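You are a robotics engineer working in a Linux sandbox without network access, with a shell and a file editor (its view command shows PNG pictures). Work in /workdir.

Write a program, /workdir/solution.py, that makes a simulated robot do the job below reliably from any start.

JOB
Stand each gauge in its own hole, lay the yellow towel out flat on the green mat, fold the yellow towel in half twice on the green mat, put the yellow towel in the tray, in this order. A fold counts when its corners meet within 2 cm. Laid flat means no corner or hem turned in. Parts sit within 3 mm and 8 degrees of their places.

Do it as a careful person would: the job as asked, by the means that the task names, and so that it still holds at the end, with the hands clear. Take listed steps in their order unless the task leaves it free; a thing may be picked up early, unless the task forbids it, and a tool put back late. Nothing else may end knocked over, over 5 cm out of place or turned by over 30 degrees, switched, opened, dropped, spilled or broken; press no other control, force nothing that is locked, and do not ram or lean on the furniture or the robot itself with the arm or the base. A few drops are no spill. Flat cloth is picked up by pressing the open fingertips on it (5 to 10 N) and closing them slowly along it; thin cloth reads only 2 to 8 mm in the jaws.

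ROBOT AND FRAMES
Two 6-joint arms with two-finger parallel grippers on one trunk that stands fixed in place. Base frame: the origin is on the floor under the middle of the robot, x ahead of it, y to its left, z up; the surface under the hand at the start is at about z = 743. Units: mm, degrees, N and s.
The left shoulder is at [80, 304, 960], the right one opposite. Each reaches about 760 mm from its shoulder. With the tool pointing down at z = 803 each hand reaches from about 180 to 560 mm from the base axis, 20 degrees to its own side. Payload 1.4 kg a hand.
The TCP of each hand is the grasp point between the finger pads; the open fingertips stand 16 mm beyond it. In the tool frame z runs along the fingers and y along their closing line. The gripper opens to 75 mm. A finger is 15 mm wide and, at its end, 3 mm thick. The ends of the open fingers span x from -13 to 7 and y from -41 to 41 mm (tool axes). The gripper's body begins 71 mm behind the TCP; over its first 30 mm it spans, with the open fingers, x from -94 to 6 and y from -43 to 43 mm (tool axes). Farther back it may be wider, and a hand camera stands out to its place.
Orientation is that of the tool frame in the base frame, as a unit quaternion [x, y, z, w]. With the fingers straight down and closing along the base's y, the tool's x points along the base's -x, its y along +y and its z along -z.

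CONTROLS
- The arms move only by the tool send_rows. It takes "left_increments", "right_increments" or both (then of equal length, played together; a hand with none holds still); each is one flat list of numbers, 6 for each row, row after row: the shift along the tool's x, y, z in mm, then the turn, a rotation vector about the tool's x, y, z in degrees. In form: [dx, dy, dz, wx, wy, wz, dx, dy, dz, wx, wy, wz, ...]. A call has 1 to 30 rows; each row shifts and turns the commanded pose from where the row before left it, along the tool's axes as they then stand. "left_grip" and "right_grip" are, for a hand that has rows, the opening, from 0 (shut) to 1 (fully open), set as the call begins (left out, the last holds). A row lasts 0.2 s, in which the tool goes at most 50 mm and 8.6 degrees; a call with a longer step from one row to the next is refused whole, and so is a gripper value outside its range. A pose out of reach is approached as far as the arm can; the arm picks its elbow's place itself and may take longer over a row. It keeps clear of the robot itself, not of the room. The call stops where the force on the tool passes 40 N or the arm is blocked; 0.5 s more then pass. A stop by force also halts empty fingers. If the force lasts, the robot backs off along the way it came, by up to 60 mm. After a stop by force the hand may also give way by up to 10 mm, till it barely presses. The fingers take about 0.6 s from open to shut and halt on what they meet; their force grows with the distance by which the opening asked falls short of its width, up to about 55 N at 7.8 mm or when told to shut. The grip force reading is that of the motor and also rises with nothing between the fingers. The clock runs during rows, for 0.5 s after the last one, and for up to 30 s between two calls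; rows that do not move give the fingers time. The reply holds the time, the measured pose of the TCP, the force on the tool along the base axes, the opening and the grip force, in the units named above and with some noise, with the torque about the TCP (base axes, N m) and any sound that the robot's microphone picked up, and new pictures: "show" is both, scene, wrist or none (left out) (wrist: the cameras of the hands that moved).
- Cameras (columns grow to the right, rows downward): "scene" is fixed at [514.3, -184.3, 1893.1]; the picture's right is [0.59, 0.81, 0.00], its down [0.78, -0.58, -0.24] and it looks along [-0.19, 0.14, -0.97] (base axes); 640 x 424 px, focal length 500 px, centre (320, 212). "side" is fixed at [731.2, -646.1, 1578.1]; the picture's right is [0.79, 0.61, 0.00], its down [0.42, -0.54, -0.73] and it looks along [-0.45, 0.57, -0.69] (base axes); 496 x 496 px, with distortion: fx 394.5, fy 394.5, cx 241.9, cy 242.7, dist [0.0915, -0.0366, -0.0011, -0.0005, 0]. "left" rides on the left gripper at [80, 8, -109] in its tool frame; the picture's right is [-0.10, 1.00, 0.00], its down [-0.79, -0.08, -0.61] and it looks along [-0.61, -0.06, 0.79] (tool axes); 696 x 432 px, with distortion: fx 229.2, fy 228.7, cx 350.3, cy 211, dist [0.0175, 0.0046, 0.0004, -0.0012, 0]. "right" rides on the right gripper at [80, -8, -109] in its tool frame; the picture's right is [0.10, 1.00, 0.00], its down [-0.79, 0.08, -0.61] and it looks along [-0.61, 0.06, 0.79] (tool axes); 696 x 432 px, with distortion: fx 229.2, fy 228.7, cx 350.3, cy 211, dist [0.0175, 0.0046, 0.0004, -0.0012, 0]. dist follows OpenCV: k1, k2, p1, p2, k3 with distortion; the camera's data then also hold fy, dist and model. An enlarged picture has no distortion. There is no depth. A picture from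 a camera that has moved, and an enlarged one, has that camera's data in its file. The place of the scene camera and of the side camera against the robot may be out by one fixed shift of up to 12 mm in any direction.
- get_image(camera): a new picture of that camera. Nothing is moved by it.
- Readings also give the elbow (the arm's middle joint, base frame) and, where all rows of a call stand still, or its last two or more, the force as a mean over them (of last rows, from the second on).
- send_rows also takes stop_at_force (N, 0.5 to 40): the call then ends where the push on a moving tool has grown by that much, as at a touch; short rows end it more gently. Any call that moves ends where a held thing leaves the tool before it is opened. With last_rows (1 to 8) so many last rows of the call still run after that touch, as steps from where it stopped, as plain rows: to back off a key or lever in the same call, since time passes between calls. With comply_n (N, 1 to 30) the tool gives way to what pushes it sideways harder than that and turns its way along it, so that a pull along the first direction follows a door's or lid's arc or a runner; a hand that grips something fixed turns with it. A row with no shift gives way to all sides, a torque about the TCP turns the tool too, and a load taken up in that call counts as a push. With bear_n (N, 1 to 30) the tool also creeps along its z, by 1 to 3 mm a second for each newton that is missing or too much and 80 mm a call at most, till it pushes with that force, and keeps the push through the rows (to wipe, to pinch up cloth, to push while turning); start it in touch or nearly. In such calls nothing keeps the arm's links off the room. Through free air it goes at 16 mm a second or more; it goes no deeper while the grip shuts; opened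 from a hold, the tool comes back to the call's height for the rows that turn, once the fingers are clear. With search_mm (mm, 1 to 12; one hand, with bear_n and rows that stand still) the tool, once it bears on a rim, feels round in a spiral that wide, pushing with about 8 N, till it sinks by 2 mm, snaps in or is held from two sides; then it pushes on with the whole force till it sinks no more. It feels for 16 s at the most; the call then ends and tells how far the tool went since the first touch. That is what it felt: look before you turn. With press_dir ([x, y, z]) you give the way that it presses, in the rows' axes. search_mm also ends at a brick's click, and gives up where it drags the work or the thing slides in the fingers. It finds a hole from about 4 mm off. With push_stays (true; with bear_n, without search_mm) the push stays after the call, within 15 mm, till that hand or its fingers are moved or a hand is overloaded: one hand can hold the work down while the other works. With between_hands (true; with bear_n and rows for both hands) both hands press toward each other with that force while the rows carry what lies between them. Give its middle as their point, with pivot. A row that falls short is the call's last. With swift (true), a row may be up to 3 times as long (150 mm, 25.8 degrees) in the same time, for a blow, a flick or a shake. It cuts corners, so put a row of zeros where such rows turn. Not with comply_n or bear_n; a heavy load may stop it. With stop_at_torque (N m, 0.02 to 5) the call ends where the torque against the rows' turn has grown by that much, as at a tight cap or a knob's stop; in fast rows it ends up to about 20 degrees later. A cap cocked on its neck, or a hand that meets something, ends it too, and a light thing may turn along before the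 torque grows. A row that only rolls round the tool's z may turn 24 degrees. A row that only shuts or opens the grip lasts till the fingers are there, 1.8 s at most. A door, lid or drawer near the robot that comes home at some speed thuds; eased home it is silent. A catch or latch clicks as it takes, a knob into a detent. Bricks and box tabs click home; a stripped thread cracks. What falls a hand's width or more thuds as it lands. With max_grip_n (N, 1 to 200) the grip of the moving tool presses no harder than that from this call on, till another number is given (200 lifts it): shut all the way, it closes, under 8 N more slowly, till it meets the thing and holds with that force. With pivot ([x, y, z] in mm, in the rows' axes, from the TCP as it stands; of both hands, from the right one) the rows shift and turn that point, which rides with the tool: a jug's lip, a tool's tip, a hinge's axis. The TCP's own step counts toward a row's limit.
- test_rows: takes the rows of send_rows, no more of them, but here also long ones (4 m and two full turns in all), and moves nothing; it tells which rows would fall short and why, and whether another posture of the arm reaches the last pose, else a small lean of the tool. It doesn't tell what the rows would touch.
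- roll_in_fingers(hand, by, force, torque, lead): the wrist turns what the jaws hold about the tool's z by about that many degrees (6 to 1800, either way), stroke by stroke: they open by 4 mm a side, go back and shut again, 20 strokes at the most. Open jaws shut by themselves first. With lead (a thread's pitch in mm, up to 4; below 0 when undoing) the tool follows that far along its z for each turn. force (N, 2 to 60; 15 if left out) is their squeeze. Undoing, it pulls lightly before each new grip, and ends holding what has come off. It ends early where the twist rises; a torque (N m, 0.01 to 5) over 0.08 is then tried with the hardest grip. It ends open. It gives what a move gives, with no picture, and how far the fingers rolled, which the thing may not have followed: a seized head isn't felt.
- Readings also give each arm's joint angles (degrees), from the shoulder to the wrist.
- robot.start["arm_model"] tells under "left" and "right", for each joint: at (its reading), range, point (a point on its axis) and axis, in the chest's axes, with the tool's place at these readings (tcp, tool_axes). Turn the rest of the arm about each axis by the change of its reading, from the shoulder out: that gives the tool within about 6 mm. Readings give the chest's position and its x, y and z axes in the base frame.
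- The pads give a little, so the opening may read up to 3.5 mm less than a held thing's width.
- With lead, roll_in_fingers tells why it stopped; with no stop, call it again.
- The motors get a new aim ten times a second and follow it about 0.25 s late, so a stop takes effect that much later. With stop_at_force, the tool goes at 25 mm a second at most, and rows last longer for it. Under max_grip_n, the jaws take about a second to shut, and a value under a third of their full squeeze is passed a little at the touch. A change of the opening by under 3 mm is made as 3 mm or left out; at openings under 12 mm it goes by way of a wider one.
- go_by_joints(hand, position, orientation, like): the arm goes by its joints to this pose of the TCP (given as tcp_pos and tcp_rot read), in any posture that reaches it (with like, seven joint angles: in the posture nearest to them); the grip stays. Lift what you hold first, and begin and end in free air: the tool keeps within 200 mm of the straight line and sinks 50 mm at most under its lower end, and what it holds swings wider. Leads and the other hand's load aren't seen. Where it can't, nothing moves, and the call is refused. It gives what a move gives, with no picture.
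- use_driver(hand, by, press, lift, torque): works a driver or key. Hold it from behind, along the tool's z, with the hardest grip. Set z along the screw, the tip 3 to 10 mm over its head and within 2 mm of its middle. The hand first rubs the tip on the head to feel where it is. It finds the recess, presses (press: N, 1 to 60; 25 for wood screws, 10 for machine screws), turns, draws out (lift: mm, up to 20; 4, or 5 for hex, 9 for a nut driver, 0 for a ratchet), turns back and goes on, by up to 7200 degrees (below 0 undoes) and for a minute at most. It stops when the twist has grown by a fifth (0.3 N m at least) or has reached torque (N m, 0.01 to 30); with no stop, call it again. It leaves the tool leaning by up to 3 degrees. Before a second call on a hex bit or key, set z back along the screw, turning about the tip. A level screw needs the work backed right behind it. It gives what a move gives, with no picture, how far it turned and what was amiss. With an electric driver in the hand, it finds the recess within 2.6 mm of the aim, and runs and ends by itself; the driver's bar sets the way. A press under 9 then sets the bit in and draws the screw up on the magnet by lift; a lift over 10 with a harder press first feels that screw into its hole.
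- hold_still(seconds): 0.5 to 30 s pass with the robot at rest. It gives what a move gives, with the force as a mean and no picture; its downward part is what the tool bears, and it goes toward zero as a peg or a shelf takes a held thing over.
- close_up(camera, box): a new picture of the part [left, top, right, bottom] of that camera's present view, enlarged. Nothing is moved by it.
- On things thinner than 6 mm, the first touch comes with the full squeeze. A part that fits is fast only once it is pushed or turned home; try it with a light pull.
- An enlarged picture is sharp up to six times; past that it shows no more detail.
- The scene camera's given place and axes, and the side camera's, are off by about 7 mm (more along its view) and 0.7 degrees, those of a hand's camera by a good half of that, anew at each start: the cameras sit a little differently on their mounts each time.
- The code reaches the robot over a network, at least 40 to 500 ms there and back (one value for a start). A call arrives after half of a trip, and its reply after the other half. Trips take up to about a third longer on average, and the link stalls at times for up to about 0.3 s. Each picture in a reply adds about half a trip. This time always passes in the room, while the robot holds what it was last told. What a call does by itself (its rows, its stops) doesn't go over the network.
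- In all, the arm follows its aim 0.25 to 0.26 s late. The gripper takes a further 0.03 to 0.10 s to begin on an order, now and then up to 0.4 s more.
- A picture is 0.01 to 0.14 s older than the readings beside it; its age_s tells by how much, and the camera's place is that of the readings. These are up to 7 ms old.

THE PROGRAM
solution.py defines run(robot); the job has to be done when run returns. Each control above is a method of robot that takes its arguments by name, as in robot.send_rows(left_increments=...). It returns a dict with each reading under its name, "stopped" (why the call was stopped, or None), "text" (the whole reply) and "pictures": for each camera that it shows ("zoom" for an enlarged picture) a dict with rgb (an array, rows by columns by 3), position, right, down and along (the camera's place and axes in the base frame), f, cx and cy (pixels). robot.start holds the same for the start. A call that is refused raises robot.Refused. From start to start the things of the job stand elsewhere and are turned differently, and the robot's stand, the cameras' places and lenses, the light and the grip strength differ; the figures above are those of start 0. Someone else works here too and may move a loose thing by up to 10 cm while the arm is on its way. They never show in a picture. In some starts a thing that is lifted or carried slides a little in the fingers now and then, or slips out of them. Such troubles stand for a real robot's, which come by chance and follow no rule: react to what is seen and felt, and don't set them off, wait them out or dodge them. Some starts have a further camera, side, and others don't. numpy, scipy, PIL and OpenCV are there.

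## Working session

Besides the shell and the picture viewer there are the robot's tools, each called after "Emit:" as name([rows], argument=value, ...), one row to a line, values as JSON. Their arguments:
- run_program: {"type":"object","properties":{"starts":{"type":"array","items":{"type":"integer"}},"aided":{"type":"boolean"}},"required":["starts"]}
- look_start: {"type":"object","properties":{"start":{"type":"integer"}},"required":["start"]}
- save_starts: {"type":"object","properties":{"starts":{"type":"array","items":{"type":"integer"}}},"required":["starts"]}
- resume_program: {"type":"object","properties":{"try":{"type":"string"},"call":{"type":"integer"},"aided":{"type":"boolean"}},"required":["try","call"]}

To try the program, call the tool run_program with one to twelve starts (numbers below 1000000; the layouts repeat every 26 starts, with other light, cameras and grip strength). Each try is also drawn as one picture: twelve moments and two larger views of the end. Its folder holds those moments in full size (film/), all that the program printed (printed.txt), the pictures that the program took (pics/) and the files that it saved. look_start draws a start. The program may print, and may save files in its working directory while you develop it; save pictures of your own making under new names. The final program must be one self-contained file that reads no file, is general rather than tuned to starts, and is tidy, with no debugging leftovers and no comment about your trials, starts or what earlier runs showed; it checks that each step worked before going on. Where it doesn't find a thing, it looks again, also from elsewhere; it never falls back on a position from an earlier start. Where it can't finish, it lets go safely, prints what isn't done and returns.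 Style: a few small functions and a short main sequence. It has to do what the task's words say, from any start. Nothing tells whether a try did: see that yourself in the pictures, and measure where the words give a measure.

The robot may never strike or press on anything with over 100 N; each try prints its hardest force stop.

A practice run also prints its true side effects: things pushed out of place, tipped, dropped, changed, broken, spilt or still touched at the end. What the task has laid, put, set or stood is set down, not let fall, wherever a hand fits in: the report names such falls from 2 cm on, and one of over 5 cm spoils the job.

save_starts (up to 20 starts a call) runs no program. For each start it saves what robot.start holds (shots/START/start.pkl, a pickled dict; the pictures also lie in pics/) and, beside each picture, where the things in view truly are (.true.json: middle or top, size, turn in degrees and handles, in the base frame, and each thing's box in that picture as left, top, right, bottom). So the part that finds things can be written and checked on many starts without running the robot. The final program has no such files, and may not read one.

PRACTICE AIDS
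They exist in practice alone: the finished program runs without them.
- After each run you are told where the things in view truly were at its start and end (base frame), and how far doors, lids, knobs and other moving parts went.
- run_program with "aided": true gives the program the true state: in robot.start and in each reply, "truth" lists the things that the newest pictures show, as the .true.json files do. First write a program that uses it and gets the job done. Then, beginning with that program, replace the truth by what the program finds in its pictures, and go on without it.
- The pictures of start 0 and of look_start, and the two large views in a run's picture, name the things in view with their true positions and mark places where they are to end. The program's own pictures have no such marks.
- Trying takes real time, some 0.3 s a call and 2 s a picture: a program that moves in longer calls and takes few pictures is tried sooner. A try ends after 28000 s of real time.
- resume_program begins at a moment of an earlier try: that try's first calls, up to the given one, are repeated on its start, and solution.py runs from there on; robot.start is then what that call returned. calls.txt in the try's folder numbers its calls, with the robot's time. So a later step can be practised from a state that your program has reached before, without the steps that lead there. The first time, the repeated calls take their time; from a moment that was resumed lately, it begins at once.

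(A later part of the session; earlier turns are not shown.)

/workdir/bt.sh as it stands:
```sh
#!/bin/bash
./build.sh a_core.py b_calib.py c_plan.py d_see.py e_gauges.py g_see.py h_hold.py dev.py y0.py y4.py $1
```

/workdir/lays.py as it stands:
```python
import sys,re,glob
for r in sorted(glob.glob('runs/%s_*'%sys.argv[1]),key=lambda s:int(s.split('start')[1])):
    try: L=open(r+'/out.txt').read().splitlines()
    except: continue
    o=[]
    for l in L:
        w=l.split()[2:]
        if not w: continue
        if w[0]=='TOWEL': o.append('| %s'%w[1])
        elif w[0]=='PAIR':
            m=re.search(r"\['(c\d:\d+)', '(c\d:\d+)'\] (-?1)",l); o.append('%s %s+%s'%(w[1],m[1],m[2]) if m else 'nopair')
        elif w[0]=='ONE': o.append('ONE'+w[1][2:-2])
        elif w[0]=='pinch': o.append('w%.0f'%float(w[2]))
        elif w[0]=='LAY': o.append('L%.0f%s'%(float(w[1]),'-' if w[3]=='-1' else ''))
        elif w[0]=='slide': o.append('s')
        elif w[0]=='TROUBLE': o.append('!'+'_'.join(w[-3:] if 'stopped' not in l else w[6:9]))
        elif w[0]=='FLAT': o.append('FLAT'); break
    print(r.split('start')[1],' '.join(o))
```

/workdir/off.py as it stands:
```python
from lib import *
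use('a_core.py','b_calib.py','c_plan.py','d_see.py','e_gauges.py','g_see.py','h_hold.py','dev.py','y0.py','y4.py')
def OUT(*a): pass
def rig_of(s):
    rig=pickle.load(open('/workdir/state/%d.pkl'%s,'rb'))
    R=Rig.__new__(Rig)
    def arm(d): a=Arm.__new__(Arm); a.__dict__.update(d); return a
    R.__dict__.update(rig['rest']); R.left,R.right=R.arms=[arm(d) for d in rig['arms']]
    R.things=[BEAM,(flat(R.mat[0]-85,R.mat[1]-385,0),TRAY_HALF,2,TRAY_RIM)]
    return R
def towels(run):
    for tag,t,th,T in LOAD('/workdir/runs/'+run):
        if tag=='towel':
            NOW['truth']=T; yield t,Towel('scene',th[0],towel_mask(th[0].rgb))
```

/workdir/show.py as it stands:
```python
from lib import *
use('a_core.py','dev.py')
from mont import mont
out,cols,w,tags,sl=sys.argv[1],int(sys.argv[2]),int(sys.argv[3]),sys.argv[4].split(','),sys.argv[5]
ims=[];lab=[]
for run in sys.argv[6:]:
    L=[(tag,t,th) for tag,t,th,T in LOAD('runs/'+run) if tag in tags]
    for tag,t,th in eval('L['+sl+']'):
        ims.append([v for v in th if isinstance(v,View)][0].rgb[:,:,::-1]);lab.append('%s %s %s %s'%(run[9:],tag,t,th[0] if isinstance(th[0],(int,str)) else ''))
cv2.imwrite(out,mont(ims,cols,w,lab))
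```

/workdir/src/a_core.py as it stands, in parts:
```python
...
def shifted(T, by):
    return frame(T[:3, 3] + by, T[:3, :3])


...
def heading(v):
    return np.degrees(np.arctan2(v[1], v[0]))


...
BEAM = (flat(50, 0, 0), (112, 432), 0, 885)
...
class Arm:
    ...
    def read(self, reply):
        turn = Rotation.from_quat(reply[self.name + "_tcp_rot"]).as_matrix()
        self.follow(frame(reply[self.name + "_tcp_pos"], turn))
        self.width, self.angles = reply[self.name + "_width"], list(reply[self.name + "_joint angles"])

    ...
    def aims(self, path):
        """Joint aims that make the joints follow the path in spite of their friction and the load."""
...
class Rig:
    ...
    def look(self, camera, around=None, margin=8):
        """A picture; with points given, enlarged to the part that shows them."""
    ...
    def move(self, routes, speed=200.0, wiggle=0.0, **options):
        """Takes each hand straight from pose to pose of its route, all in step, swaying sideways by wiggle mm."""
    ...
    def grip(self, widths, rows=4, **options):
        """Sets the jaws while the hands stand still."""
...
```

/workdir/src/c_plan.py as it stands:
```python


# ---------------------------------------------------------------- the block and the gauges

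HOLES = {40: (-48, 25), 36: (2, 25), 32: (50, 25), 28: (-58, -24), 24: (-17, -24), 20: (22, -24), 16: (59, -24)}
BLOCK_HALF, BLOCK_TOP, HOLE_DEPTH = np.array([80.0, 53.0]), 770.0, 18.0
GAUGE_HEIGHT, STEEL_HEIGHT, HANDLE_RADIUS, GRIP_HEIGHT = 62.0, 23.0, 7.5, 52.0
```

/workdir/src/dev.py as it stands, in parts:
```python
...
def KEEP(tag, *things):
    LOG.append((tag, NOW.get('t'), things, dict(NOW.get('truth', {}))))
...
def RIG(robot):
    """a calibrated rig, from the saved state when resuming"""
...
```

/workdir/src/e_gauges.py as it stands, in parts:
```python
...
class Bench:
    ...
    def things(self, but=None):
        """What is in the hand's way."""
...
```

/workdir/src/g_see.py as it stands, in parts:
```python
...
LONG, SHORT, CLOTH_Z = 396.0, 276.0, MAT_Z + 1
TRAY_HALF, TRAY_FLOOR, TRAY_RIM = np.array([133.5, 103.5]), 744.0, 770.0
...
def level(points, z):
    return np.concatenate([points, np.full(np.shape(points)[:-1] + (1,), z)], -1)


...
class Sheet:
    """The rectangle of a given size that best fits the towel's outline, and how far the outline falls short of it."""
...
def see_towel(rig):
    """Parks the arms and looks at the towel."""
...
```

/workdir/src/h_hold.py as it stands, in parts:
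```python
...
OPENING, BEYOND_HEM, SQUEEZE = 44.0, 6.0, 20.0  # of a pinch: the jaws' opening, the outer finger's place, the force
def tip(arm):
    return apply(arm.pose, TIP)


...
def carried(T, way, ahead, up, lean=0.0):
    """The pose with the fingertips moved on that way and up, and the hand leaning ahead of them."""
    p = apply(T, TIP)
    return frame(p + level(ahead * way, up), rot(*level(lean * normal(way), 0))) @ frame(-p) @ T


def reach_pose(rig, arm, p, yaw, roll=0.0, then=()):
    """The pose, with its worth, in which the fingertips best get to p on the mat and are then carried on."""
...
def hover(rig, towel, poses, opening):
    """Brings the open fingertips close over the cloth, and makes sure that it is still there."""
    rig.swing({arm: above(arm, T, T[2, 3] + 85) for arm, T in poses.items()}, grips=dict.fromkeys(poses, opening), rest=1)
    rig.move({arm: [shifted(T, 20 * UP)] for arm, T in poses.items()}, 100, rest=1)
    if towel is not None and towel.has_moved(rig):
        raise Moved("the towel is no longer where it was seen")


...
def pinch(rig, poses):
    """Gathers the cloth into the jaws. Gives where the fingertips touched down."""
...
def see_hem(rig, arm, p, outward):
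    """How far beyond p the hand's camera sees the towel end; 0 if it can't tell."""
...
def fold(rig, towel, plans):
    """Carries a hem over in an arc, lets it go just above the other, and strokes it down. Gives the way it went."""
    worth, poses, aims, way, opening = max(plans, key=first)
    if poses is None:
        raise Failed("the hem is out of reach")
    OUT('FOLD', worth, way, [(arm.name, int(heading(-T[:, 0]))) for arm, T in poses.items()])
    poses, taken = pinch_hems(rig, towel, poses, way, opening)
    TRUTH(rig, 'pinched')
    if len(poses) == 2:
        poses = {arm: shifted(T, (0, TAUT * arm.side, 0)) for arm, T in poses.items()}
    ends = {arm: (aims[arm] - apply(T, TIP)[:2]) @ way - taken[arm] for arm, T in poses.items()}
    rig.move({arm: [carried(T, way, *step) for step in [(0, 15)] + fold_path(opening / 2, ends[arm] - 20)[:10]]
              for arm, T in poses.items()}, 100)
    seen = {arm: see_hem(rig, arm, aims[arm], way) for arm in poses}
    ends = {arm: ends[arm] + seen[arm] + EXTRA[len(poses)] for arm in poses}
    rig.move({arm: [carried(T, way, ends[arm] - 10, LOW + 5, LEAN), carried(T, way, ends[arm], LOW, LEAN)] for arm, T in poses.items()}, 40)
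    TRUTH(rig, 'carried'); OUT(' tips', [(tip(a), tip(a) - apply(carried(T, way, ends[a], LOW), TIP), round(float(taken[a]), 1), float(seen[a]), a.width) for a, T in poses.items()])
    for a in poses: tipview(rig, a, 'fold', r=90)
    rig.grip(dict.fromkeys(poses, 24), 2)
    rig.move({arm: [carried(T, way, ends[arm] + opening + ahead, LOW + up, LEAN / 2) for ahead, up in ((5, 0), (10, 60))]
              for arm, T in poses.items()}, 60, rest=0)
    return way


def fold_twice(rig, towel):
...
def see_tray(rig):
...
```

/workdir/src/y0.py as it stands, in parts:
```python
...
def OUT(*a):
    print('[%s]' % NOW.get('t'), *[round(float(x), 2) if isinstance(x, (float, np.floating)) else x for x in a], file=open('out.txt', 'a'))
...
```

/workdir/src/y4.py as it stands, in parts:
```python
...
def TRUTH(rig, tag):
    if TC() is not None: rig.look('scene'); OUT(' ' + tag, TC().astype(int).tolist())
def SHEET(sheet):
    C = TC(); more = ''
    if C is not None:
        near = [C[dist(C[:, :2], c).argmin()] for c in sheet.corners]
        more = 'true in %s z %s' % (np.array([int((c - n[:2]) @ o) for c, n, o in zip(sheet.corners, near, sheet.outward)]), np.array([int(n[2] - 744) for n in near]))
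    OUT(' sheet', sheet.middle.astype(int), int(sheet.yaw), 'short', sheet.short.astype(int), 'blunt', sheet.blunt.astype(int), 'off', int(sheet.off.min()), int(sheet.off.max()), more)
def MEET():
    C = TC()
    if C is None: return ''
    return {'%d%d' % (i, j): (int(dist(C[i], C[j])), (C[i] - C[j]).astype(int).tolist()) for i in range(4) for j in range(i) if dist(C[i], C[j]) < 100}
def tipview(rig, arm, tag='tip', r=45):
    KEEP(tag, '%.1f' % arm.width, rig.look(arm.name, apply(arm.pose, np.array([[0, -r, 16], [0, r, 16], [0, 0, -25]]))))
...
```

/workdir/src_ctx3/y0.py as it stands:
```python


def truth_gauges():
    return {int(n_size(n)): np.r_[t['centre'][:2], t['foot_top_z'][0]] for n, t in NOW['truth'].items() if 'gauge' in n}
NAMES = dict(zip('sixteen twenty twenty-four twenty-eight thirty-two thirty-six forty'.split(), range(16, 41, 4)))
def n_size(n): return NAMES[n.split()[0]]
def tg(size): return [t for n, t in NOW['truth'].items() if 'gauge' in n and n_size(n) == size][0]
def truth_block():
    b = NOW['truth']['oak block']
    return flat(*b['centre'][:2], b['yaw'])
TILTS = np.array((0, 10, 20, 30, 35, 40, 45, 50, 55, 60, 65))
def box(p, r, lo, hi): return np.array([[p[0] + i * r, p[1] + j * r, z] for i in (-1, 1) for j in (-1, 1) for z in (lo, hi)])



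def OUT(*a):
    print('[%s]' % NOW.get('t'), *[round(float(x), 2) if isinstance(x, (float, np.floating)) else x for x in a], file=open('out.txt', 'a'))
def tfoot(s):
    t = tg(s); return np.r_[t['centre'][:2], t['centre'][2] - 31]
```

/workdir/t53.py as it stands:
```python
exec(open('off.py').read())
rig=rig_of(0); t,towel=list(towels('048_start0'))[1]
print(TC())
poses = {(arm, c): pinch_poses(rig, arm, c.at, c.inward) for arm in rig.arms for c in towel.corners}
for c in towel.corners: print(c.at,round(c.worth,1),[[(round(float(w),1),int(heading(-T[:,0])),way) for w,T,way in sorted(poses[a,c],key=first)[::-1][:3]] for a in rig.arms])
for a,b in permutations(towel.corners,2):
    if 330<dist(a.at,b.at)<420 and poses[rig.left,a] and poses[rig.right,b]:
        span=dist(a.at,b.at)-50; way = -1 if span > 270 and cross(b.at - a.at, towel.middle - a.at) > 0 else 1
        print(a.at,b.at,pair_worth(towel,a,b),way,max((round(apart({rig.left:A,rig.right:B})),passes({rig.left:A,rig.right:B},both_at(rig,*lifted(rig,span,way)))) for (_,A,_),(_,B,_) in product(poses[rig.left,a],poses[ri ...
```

```bash
cd /workdir; python3 lays.py 048; python3 t53.py; cat lib.py; python3 -c "
import json;d=json.load(open('shots/0/pics/000_scene.true.json')) if __import__('os').path.exists('shots/0/pics/000_scene.true.json') else None
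print([t for t in (d if isinstance(d,list) else d.get('things',d)) if 'towel' in str(t)][:1] if d else __import__('os').listdir('shots/0'))"
```

```text
0 | 0.27 6.92 c3:16+c2:9 w2 w8 L195 | 0.96 6.78 c0:18+c1:16 w2 w2 L231 | 0.78 4.89 c0:10+c2:15 w3 w2 L448- | 0.49 4.31 c0:7+c3:14 w2 w2 L359 | 0.55 -4.53 c0:16+c2:16 ONEc2:16 w2 | 0.43 2.15 c0:15+c2:93 w3 w3 L392- | 0.64 -1.09 c0:7+c2:14 ONEc2:14 w2
1 | 0.25 0.53 c3:15+c1:41 ONEc3:15 !it_was_seen | 0.25 -0.52 c3:16+c1:41 ONEc3:16 !it_was_seen | 0.25 -0.52 c3:16+c1:41 ONEc2:15 w2 | 0.4 3.63 c0:32+c2:37 w0 w2 !missed_the_towel | 0.39 3.33 c0:44+c2:28 w2 w1 !hand):_the_held | 0.42 3.54 c0:51+c2:20 w3 w4 L391- | 0.59 5.46 c0:13+c3:15 w2 w2 L336
2 | 0.31 1.53 c3:16+c1:36 w0 w3 !missed_the_towel | 0.33 2.28 c3:16+c1:15 w1 w0 !missed_the_towel !was_held_back | 0.33 -0.1 c3:16+c2:2 ONEc1:15 w3 | 0.38 4.45 c3:55+c1:7 w3 w4 L389 | 0.68 6.81 c2:17+c1:6 w2 w3 L322- | 0.89 12.06 c3:5+c0:13 w3 w2 L347
3 | 0.28 -0.08 c3:74+c3:17 ONEc3:17 w2 | 0.41 3.41 c1:24+c3:18 w3 w10 !hand):_the_held | 0.27 3.62 c1:12+c3:12 w2 w6 L411 | 0.51 5.97 c1:18+c2:17 w3 w2 L319- | 0.8 9.55 c0:13+c3:16 w2 w2 L358 | 1.0 s s | 0.91 s s | 1.01 8.86 c1:17+c2:15 w2 w2 L335- | 1.0 s | 0.93 s | 1.01 FLAT
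4 | 0.31 5.73 c3:16+c2:17 w2 w3 L238 | 0.79 5.46 c0:15+c1:40 w2 w10 L195 | 0.48 3.76 c0:23+c2:9 w3 w3 L381 | 0.55 5.16 c1:15+c2:14 w2 w3 L292- | 0.38 4.12 c0:25+c2:37 w3 w3 L354 | 0.49 4.71 c0:21+c3:9 w2 w2 L330- | 0.97 s | 0.9 s | 1.0 FLAT
5 | 0.26 2.2 c3:17+c1:67 w2 w2 L399 | 0.56 7.06 c2:15+c1:26 w2 w4 L357- | 0.52 6.6 c2:13+c1:39 w2 w6 L352- | 0.54 7.96 c2:14+c1:46 w2 w13 L360- | 0.54 7.75 c2:14+c1:35 w2 w7 L357- | 0.55 6.68 c2:14+c1:42 w2 w11 L359- | 0.57 6.69 c2:14+c1:35 w2 w8 L360-
6 | 0.31 3.16 c3:15+c1:33 w2 w4 L327 | 0.48 5.5 c3:10+c0:15 w3 w2 L326- | 0.98 FLAT
7 | 0.3 1.84 c3:7+c1:15 w3 w2 L423 | 0.59 6.83 c2:18+c0:16 w2 w2 L449 | 0.57 -4.84 c2:4+c0:16 ONEc2:14 w2 | 0.45 2.96 c2:16+c0:52 w3 w3 L416 | 0.55 5.07 c2:12+c1:14 w2 w2 L348- | 0.88 4.0 c2:15+c1:15 w2 w2 L338- | 0.89 5.53 c2:10+c1:15 w4 w2 L350-
9 | 0.23 0.78 c3:18+c0:65 ONEc3:18 w2 | 0.42 4.51 c1:35+c3:16 w2 w2 L393- | 0.57 5.61 c0:13+c3:11 w2 w2 L328 | 0.48 3.98 c1:11+c3:28 w2 w2 L403- | 0.56 6.04 c1:9+c2:13 w3 w2 L331 | 0.71 8.46 c1:10+c2:15 w6 w2 L321 | 0.78 8.2 c1:11+c2:14 w3 w2 L314
10 | 0.32 5.37 c3:17+c2:10 w2 w13 L198 | 0.63 6.28 c3:15+c1:71 w2 w12 L404- | 0.7 7.87 c2:15+c1:34 w2 w0 !missed_the_towel | 0.71 4.64 c2:9+c1:5 w2 w4 L338 | 0.9 6.0 c3:17+c0:17 w2 w2 L360- | 0.99 s | 0.97 s s s | 1.0 FLAT
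11 | 0.22 -2.09 c3:21+c2:73 ONEc3:47 w9 | 0.32 6.98 c3:25+c1:13 w2 w2 L445- | 0.59 6.58 c3:49+c0:14 w12 w2 L371 | 0.94 s | 0.91 s s | 0.91 s !hand):_the_arm | 1.04 5.51 c2:14+c1:17 w32 w2 !missed_the_towel | 1.05 1.74 c2:69+c0:12 w2 w2 L399- | 0.6 3.43 c3:10+c0:8 w3 w6 L326
[[ 319.  185.  765.]
 [ 515.  112.  754.]
 [ 381. -239.  744.]
 [ 393. -128.  744.]]
[ 257.4 -169.9] 1.9 [[(5.0, -43, -1), (3.8, -58, -1), (2.5, -73, -1)], [(6.0, -43, -1), (5.0, 136, 1), (4.8, -58, -1)]]
[ 644.6 -102. ] -3.6 [[], [(2.0, 58, -1), (1.2, 43, -1), (0.0, 28, -1)]]
[643.8 103.5] -5.9 [[(1.5, -61, 1), (1.2, -46, 1), (0.0, -31, 1)], []]
[248.8 104. ] 1.2 [[(6.0, 45, 1), (4.8, 60, 1), (4.5, -134, -1)], [(6.0, 45, 1), (4.8, 60, 1), (3.5, 75, 1)]]
[ 257.4 -169.9] [ 644.6 -102. ] 6.346146843937145 -1 (-40, False)
[643.8 103.5] [248.8 104. ] 5.161253888028127 -1 (-33, False)
import sys, glob, pickle, json
def use(*files):
    g = sys.modules['__main__'].__dict__
    for f in files: exec(compile(open('/workdir/src/' + f).read(), f, 'exec'), g)
[{'name': 'yellow towel', 'centre': [333.0, -134.0, 763.0], 'corners': [[260.0, -10.0, 744.0], [240.0, -131.0, 770.0], [352.0, -234.0, 749.0], [456.0, -123.0, 758.0]], 'top_z': 801.0, 'own_corners': [[322.0, -191.0, 744.0], [372.0, -224.0, 790.0], [435.0, -115.0, 744.0], [260.0, -10.0, 744.0]], 'lies_open': 0.29, 'box': [253, 199, 337, 296]}]
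```

```bash
cd /workdir; python3 show.py v/a.jpg 7 220 towel 0:7 048_start1 048_start2 048_start5 048_start7 048_start9 048_start11; ls -la v/a.jpg
```

```text
-rw-r--r-- 1 agent agent 513037 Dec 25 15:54 v/a.jpg
```

View /workdir/v/a.jpg

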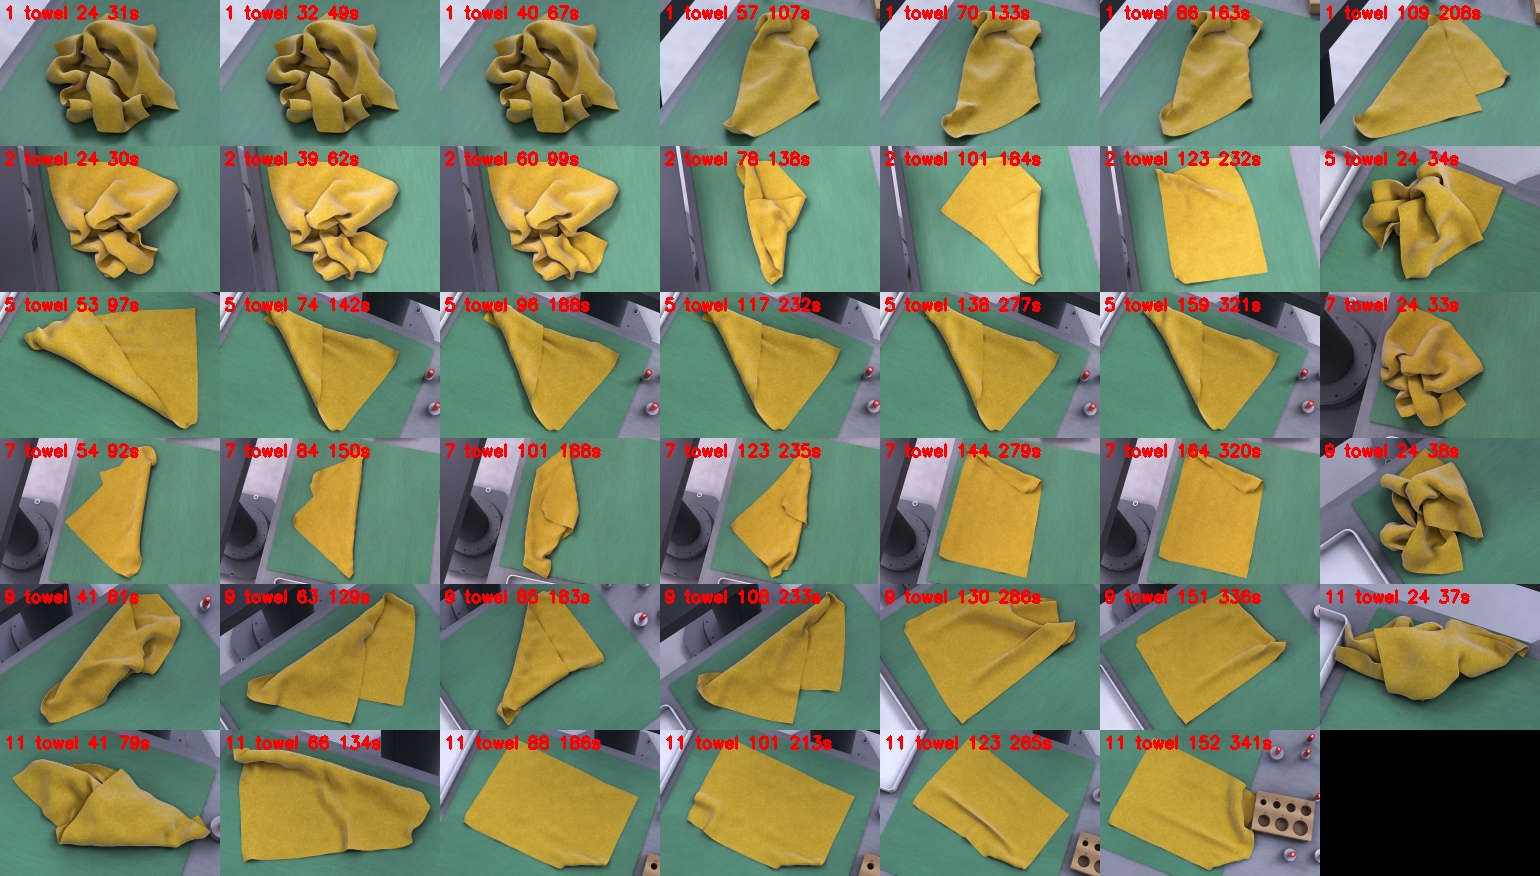

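```bash
cd /workdir; cp src/h_hold.py src/h_hold_ctx8.txt; python3 - <<'E'
s=open('src/h_hold.py').read()
s=s.replace("""    seen = {arm: see_hem(rig, arm, aims[arm], way) for arm in poses}
""","""    seen = {arm: see_hem(rig, arm, aims[arm], way) for arm in poses}
    KEEP('mid', rig.look('scene', level(towel.rim, CLOTH_Z), 10))
""")
s=s.replace("""    for a in poses: tipview(rig, a, 'fold', r=90)
    rig.grip(dict.fromkeys(poses, 24), 2)""","""    KEEP('mid', rig.look('scene', level(towel.rim, CLOTH_Z), 10))
    for a in poses: KEEP('mid', rig.look(a.name))
    rig.grip(dict.fromkeys(poses, 24), 2)""")
open('src/h_hold.py','w').write(s)
E
cat > src/z7.py <<'E'

LOW, LEAN, TAUT, INBOARD, DEEP, ASIDE = 12, 20, 2, 18, 60, 10
EXTRA = {1: 12, 2: 8}
def main(robot):
    rig = RIG(robot); rig.things = [BEAM]
    tray = see_tray(rig); rig.things.append((tray, TRAY_HALF, 2, TRAY_RIM))
    towel = see_towel(rig)
    fold_twice(rig, towel)
E
./bt.sh z7.py
```

```text
(no output)
```

Emit:
resume_program(try="048_start6", call=71, aided=true)

```text
start 6: the program ran to its end; ended at 255 s after 59 calls; force stops 0; side effects: none; picture: runs/049_start6/film.png
truly, at the start (base frame, mm): oak block middle [615.0, 263.0, 755.0], turned -90.0 degrees; sixteen millimetre gauge middle [431.0, 281.0, 771.0], turned 95.0 degrees; twenty millimetre gauge middle [317.0, 196.0, 771.0], turned -107.0 degrees; twenty-four millimetre gauge middle [493.0, 272.0, 771.0], turned -29.0 degrees; twenty-eight millimetre gauge middle [437.0, 342.0, 771.0], turned 105.0 degrees; thirty-two millimetre gauge middle [457.0, 448.0, 771.0], turned -61.0 degrees; thirty-six millimetre gauge middle [323.0, 372.0, 771.0], turned 26.0 degrees; forty millimetre gauge middle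 [342.0, 262.0, 771.0], turned -32.0 degrees; yellow towel middle [394.0, -228.0, 760.0], its own corners [[396.0, -276.0, 744.0], [481.0, -288.0, 772.0], [519.0, -178.0, 744.0], [282.0, -127.0, 744.0]], 32% lying open; green mat top [505.0, -100.0, 743.0], turned -90.0 degrees; tray top [420.0, -485.0, 744.0], turned -90.0 degrees
truly, at the end (base frame, mm): oak block middle [615.0, 263.0, 755.0], turned -90.0 degrees; sixteen millimetre gauge middle [431.0, 281.0, 771.0], turned 95.0 degrees; twenty millimetre gauge middle [317.0, 196.0, 771.0], turned -107.0 degrees; twenty-four millimetre gauge middle [493.0, 272.0, 771.0], turned -29.0 degrees; twenty-eight millimetre gauge middle [437.0, 342.0, 771.0], turned 105.0 degrees; thirty-two millimetre gauge middle [457.0, 448.0, 771.0], turned -61.0 degrees; thirty-six millimetre gauge middle [323.0, 372.0, 771.0], turned 26.0 degrees; forty millimetre gauge middle [342.0, 262.0, 771.0], turned -32.0 degrees; yellow towel middle [357.0, -153.0, 748.0], its own corners [[292.0, -250.0, 744.0], [292.0, -247.0, 753.0], [312.0, -254.0, 749.0], [287.0, -230.0, 757.0]], 27% lying open; green mat top [505.0, -100.0, 743.0], turned -90.0 degrees; tray top [420.0, -485.0, 744.0], turned -90.0 degrees; tray middle [420.0, -485.0, 755.0], turned -90.0 degrees
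real 165 cpu 3
```

```bash
cd /workdir; cut -c1-260 runs/049_start6/out.txt; python3 show.py v/a.jpg 4 480 mid,towel : 049_start6
```

```text
[1 0s] tray 0.56 [ 417.2 -487.6] 0.0
[6 155s] TOWEL 0.98 0.98 [[287, -257, 750], [559, -260, 744], [549, 136, 751], [283, 124, 744]] [272, 396, 266, 381]
[6 155s] FOLD 7.75 [-1. -0.] [('left', -89), ('right', -89)]
[10 165s]   hem left [-1.  -1.  -1.5 -0.5 -2.  -0.5 -2.5  0.  -3.5  0. ]
[11 165s]   hem right [-0.5 -0.5  0.  -1.   0.5 -1.   1.  -1.5  1.  -1.5]
[16 178s]  pinch left 8.5 [-0.5  1.4] [-0.6  0.5 -0.8] tilt 10
[16 178s]  pinch right 2.5 [-1.8 -1.5] [-7.1 -1.8 -2.6] tilt 3
[19 178s]  pinched [[294, -262, 744], [538, -257, 744], [534, 128, 759], [287, 127, 744]]
[21 185s]   hem left [-4.  -5.  -3.5 -6.  -3.5 -7.5 -4.  -4.5 -5.  -5.5]
[22 185s]   hem right [-6.  -6.  -6.  -6.  -6.  -5.5 -6.  -5.5 -5.5 -6. ]
[25 190s]  carried [[291, -262, 744], [325, -264, 756], [311, 129, 765], [287, 127, 744]]
[25 190s]  tips [(array([314.2, 116. , 753.6]), array([-0.9,  1.5, -1.4]), 38.5, -4.75, 2.0), (array([ 324.9, -249.8,  755.5]), array([ 1. , -0.5,  0.5]), 39.8, -6.0, 2.5)]
[34 206s] TOWEL 0.5 0.51 [[291, -262, 744], [300, -263, 761], [300, 129, 748], [287, 127, 744]] [19, 392, 13, 389]
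[34 206s]  sheet [357 -67] 0 short [ 2  0 -1  2] blunt [5 1 0 6] off -3 5 true in [ 2 93 88  3] z [ 0 17  4  0]
[34 206s] FOLD1 {'10': (19, [9, -1, 17]), '32': (13, [-13, -2, -4])}
[34 206s] FOLD 6.25 [ 0. -1.] [('right', 0)]
[36 215s] astray right [ 55.3  62.3  39.5  72.8  -9.7 -53. ] [ 0.1  1.5 -3.  -0.7  0.2  0.1]
[40 219s]   hem right [-2.  -2.  -2.  -2.  -2.5 -2.  -2.5 -2.  -2.  -2.5]
[45 232s]  pinch right 5.2 [-1.3 -1.5] [-0.3 -4.7  0.7] tilt 10
[47 232s]  pinched [[291, -255, 744], [299, -256, 761], [320, 120, 765], [302, 126, 766]]
[49 239s]   hem right [-14.  -14.5 -14.  -14.5 -14.  -15.  -14.  -15.  -14.  -15.5]
[52 243s]  carried [[292, -250, 744], [298, -247, 760], [311, -195, 769], [343, -173, 783]]
[52 243s]  tips [(array([ 349.6, -208.7,  755.7]), array([0.3, 1. , 0.7]), 55.5, -14.25, 4.0)]
[59 253s] TOWEL 0.26 0.27 [[292, -250, 744], [292, -247, 753], [312, -254, 749], [287, -230, 757]] [9, 21, 35, 24]
[59 253s]  sheet [ 359 -153] 0 short [ 2  0  2 -2] blunt [6 2 2 0] off 0 7 true in [  3  80 223 122] z [ 0  5 13 13]
[59 253s] FOLD2 {'10': (9, [0, 3, 9]), '20': (21, [20, -4, 5]), '21': (21, [20, -7, -4]), '30': (24, [-5, 20, 13]), '31': (18, [-5, 17, 4]), '32': (35, [-25, 24, 8])}
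```

View /workdir/v/a.jpg

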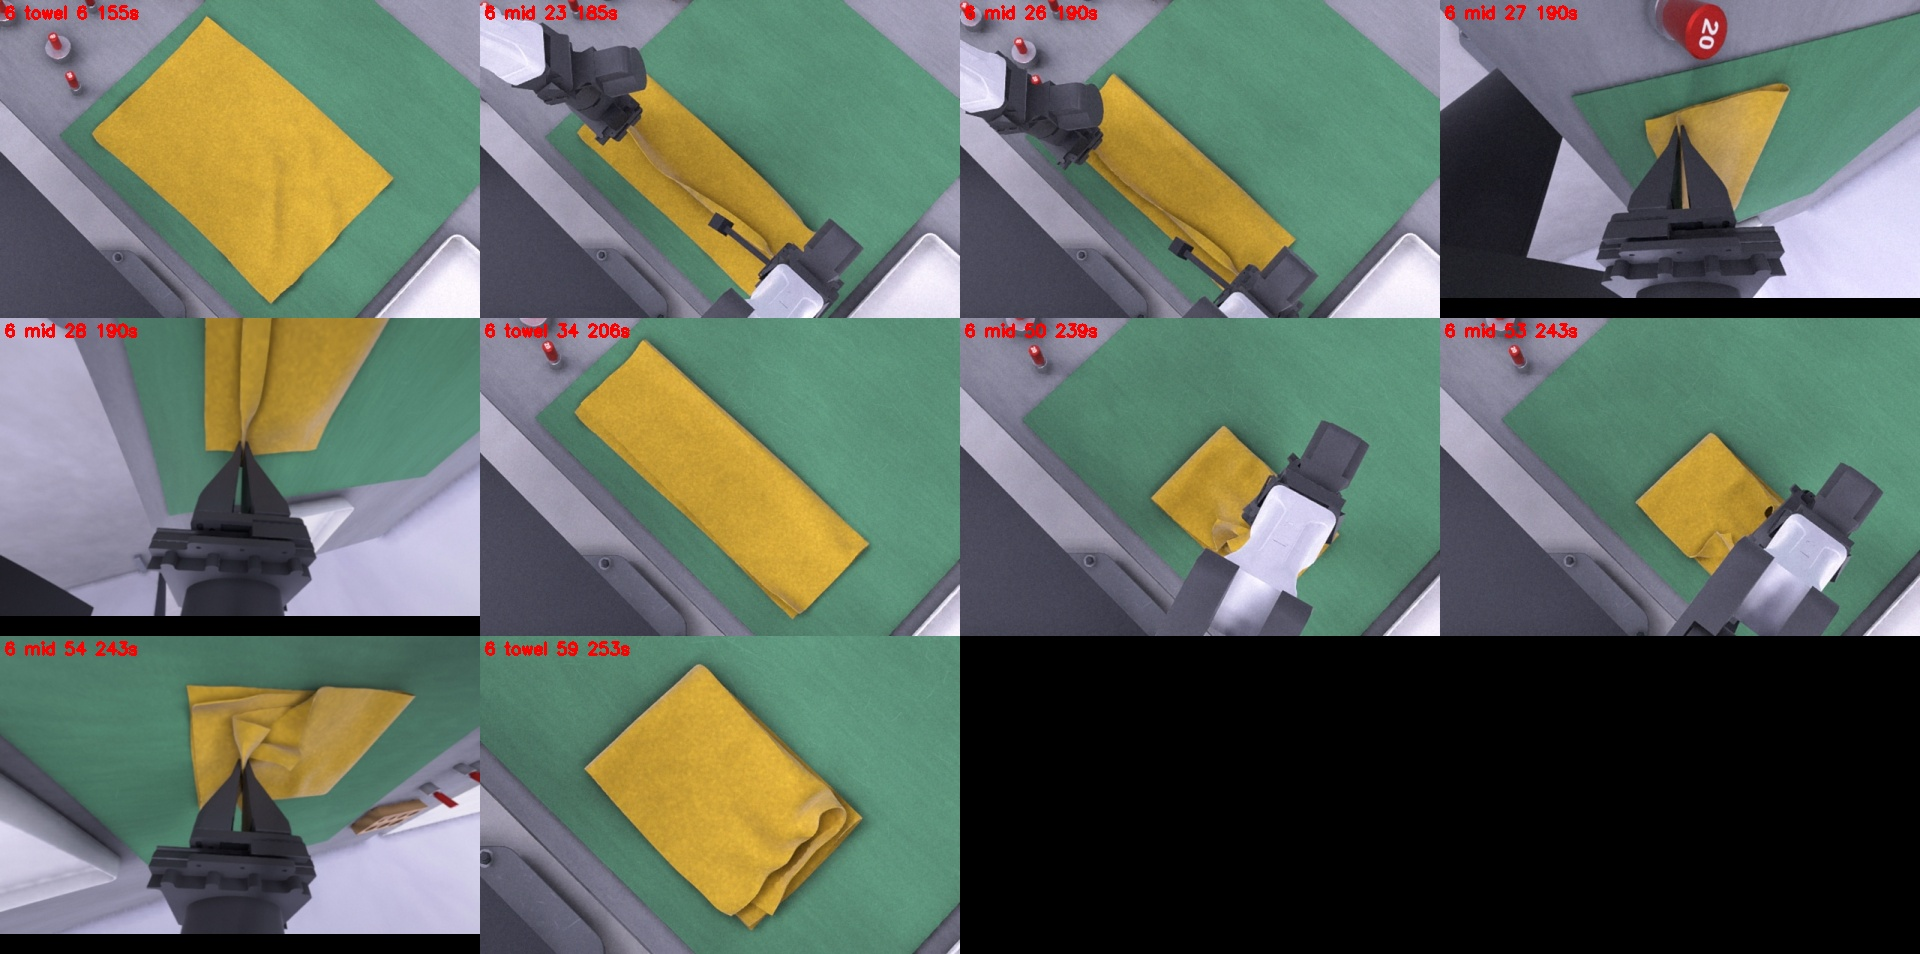

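```bash
cd /workdir; cat > src/z9.py <<'E'

def drape(hang, back):
    """A path of the fingertips, as (ahead, up, lean), that lifts the cloth and trails it down over the mat."""
    start = back - hang - 45
    return [(0, 15, 0), (0, hang + 25, 0), (start, hang + 25, 0), (start + 20, hang - 3, 0), (start + 60, hang - 20, 0),
            (back - hang / 2 + 15, hang / 2, LEAN / 2), (back, 10, LEAN)]

def fold(rig, towel, spots, way, opening, half, end):
    path = drape(half - opening / 2, end)
    poses = {}
    for arm, p in spots.items():
        worth, poses[arm] = max((reach_pose(rig, arm, p, heading(way) + turn, then=[(way, *s) for s in path[2::2]]) for turn in (90, -90)), key=first)
        OUT('plan', arm.name, worth, heading(-poses[arm][:, 0]))
    hover(rig, towel, poses, opening)
    pinch(rig, poses)
    TRUTH(rig, 'pinched'); OUT('tips', [tip(a) for a in poses])
    KEEP('mid', rig.look('scene', level(towel.rim, CLOTH_Z), 10))
    for a in poses: KEEP('mid', rig.look(a.name))
    if len(poses) == 2:
        poses = {arm: shifted(T, (0, TAUT * arm.side, 0)) for arm, T in poses.items()}
    rig.move({arm: [carried(T, way, *step) for step in path[:3]] for arm, T in poses.items()}, 80, rest=4)
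    TRUTH(rig, 'hanging'); KEEP('mid', rig.look('side' if 'side' in rig.fixed else 'scene', np.array([np.r_[towel.middle + d, z] for d in ((-200, -200), (200, 200)) for z in (743, 950)])))
    rig.move({arm: [carried(T, way, *step) for step in path[3:]] for arm, T in poses.items()}, 70)
    TRUTH(rig, 'laid'); OUT('widths', [a.width for a in poses])
    rig.grip(dict.fromkeys(poses, 24), 2)
    rig.move({arm: [carried(T, way, end + opening / 2 + ahead, 10 + up, LEAN / 2) for ahead, up in ((20, 0), (25, 60))]
              for arm, T in poses.items()}, 60, rest=0)

def fold_twice(rig, towel):
    sheet = Sheet(towel, (SHORT, LONG))
    spots = {arm: sheet.middle + arm.side * (LONG / 2 - INBOARD) * sheet.axes[1] for arm in rig.arms}
    fold(rig, towel, spots, -sheet.axes[0], OPENING, SHORT / 2, 340 * -1 + sheet.middle[0])
    towel = see_towel(rig)
    sheet = Sheet(towel, (SHORT / 2, LONG)); SHEET(sheet); OUT('FOLD1', MEET())
    fold(rig, towel, {rig.right: sheet.middle}, -sheet.axes[1], DEEP, LONG / 2, 100)
    towel = see_towel(rig)
    SHEET(Sheet(towel, (SHORT / 2, LONG / 2))); OUT('FOLD2', MEET())

LOW, LEAN, TAUT, INBOARD, DEEP, ASIDE = 12, 25, 2, 18, 60, 10
def main(robot):
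    rig = RIG(robot); rig.things = [BEAM]
    tray = see_tray(rig); rig.things.append((tray, TRAY_HALF, 2, TRAY_RIM))
    towel = see_towel(rig)
    fold_twice(rig, towel)
E
./bt.sh z9.py
```

```text
(no output)
```

Emit:
resume_program(try="048_start6", call=71, aided=true)

```text
start 6: the program ran to its end; ended at 254 s after 51 calls; force stops 0; side effects: none; picture: runs/050_start6/film.png
truly, at the start (base frame, mm): oak block middle [615.0, 263.0, 755.0], turned -90.0 degrees; sixteen millimetre gauge middle [431.0, 281.0, 771.0], turned 95.0 degrees; twenty millimetre gauge middle [317.0, 196.0, 771.0], turned -107.0 degrees; twenty-four millimetre gauge middle [493.0, 272.0, 771.0], turned -29.0 degrees; twenty-eight millimetre gauge middle [437.0, 342.0, 771.0], turned 105.0 degrees; thirty-two millimetre gauge middle [457.0, 448.0, 771.0], turned -61.0 degrees; thirty-six millimetre gauge middle [323.0, 372.0, 771.0], turned 26.0 degrees; forty millimetre gauge middle [342.0, 262.0, 771.0], turned -32.0 degrees; yellow towel middle [394.0, -228.0, 760.0], its own corners [[396.0, -276.0, 744.0], [481.0, -288.0, 772.0], [519.0, -178.0, 744.0], [282.0, -127.0, 744.0]], 32% lying open; green mat top [505.0, -100.0, 743.0], turned -90.0 degrees; tray top [420.0, -485.0, 744.0], turned -90.0 degrees
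truly, at the end (base frame, mm): oak block middle [615.0, 263.0, 755.0], turned -90.0 degrees; sixteen millimetre gauge middle [431.0, 281.0, 771.0], turned 95.0 degrees; twenty millimetre gauge middle [317.0, 196.0, 771.0], turned -107.0 degrees; twenty-four millimetre gauge middle [493.0, 272.0, 771.0], turned -29.0 degrees; twenty-eight millimetre gauge middle [437.0, 342.0, 771.0], turned 105.0 degrees; thirty-two millimetre gauge middle [457.0, 448.0, 771.0], turned -61.0 degrees; thirty-six millimetre gauge middle [323.0, 372.0, 771.0], turned 26.0 degrees; forty millimetre gauge middle [342.0, 262.0, 771.0], turned -32.0 degrees; yellow towel middle [386.0, -82.0, 747.0], its own corners [[443.0, 15.0, 746.0], [440.0, 7.0, 744.0], [445.0, 17.0, 757.0], [443.0, 18.0, 754.0]], 27% lying open; green mat top [505.0, -100.0, 743.0], turned -90.0 degrees; tray top [420.0, -485.0, 744.0], turned -90.0 degrees; tray middle [420.0, -485.0, 755.0], turned -90.0 degrees
real 181 cpu 3
```

```bash
cd /workdir; cut -c1-260 runs/050_start6/out.txt; python3 show.py v/a.jpg 3 480 mid,towel 1: 050_start6
```

```text
[1 0s] tray 0.56 [ 417.2 -487.6] 0.0
[6 154s] TOWEL 0.98 0.98 [[287, -257, 750], [559, -260, 744], [549, 136, 751], [283, 124, 744]] [272, 396, 266, 381]
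[6 154s] plan left 5.5 -89.15
[6 154s] plan right 6.0 -89.15
[15 178s]  pinch left 2.5 [-2.8  0.1] [-1.4  0.3 -3. ] tilt 4
[15 178s]  pinch right 2.5 [-3.5 -1.9] [-0.5 -1.3 -1.6] tilt 0
[16 178s]  pinched [[310, -263, 749], [545, -254, 744], [521, 143, 749], [309, 130, 744]]
[16 178s] tips [array([419.4, 114.4, 740. ]), array([ 425.7, -247.1,  741.4])]
[21 185s]  hanging [[492, -254, 765], [505, -254, 764], [493, 142, 781], [490, 130, 773]]
[24 192s]  laid [[453, -258, 744], [457, -257, 744], [438, 140, 751], [446, 130, 753]]
[24 192s] widths [2.5, 2.5]
[30 207s] TOWEL 0.51 0.53 [[453, -258, 744], [457, -257, 745], [439, 140, 751], [446, 130, 753]] [4, 397, 12, 388]
[30 207s]  sheet [387 -64] 0 short [0 2 4 3] blunt [ 2  1 10  8] off -4 8 true in [97  3  9 81] z [0 1 9 7]
[30 207s] FOLD1 {'10': (4, [4, 1, 1]), '32': (12, [7, -10, 2])}
[30 207s] plan right 4.5 0.24
[38 228s]  pinch right 10.2 [-0.3 -0.7] [-0.1  0.   0.2] tilt 14
[39 228s]  pinched [[446, -238, 744], [448, -226, 745], [438, 122, 751], [446, 115, 753]]
[39 228s] tips [array([387. , -64.5, 743.2])]
[43 236s]  hanging [[438, 48, 746], [433, 40, 754], [442, 69, 754], [438, 60, 748]]
[46 243s]  laid [[443, 15, 746], [440, 7, 744], [444, 19, 757], [443, 18, 755]]
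[46 243s] widths [3.8]
[51 252s] TOWEL 0.26 0.27 [[443, 15, 746], [440, 7, 744], [445, 17, 757], [443, 18, 754]] [8, 17, 3, 8]
[51 252s]  sheet [384 -80] 2 short [ 4 -1  1  0] blunt [3 2 3 7] off -2 4 true in [221 136   5 101] z [ 0  0 13  0]
[51 252s] FOLD2 {'10': (8, [-3, -8, -2]), '20': (11, [2, 2, 11]), '21': (17, [5, 10, 13]), '30': (8, [0, 3, 8]), '31': (15, [3, 11, 10]), '32': (3, [-2, 1, -3])}
```

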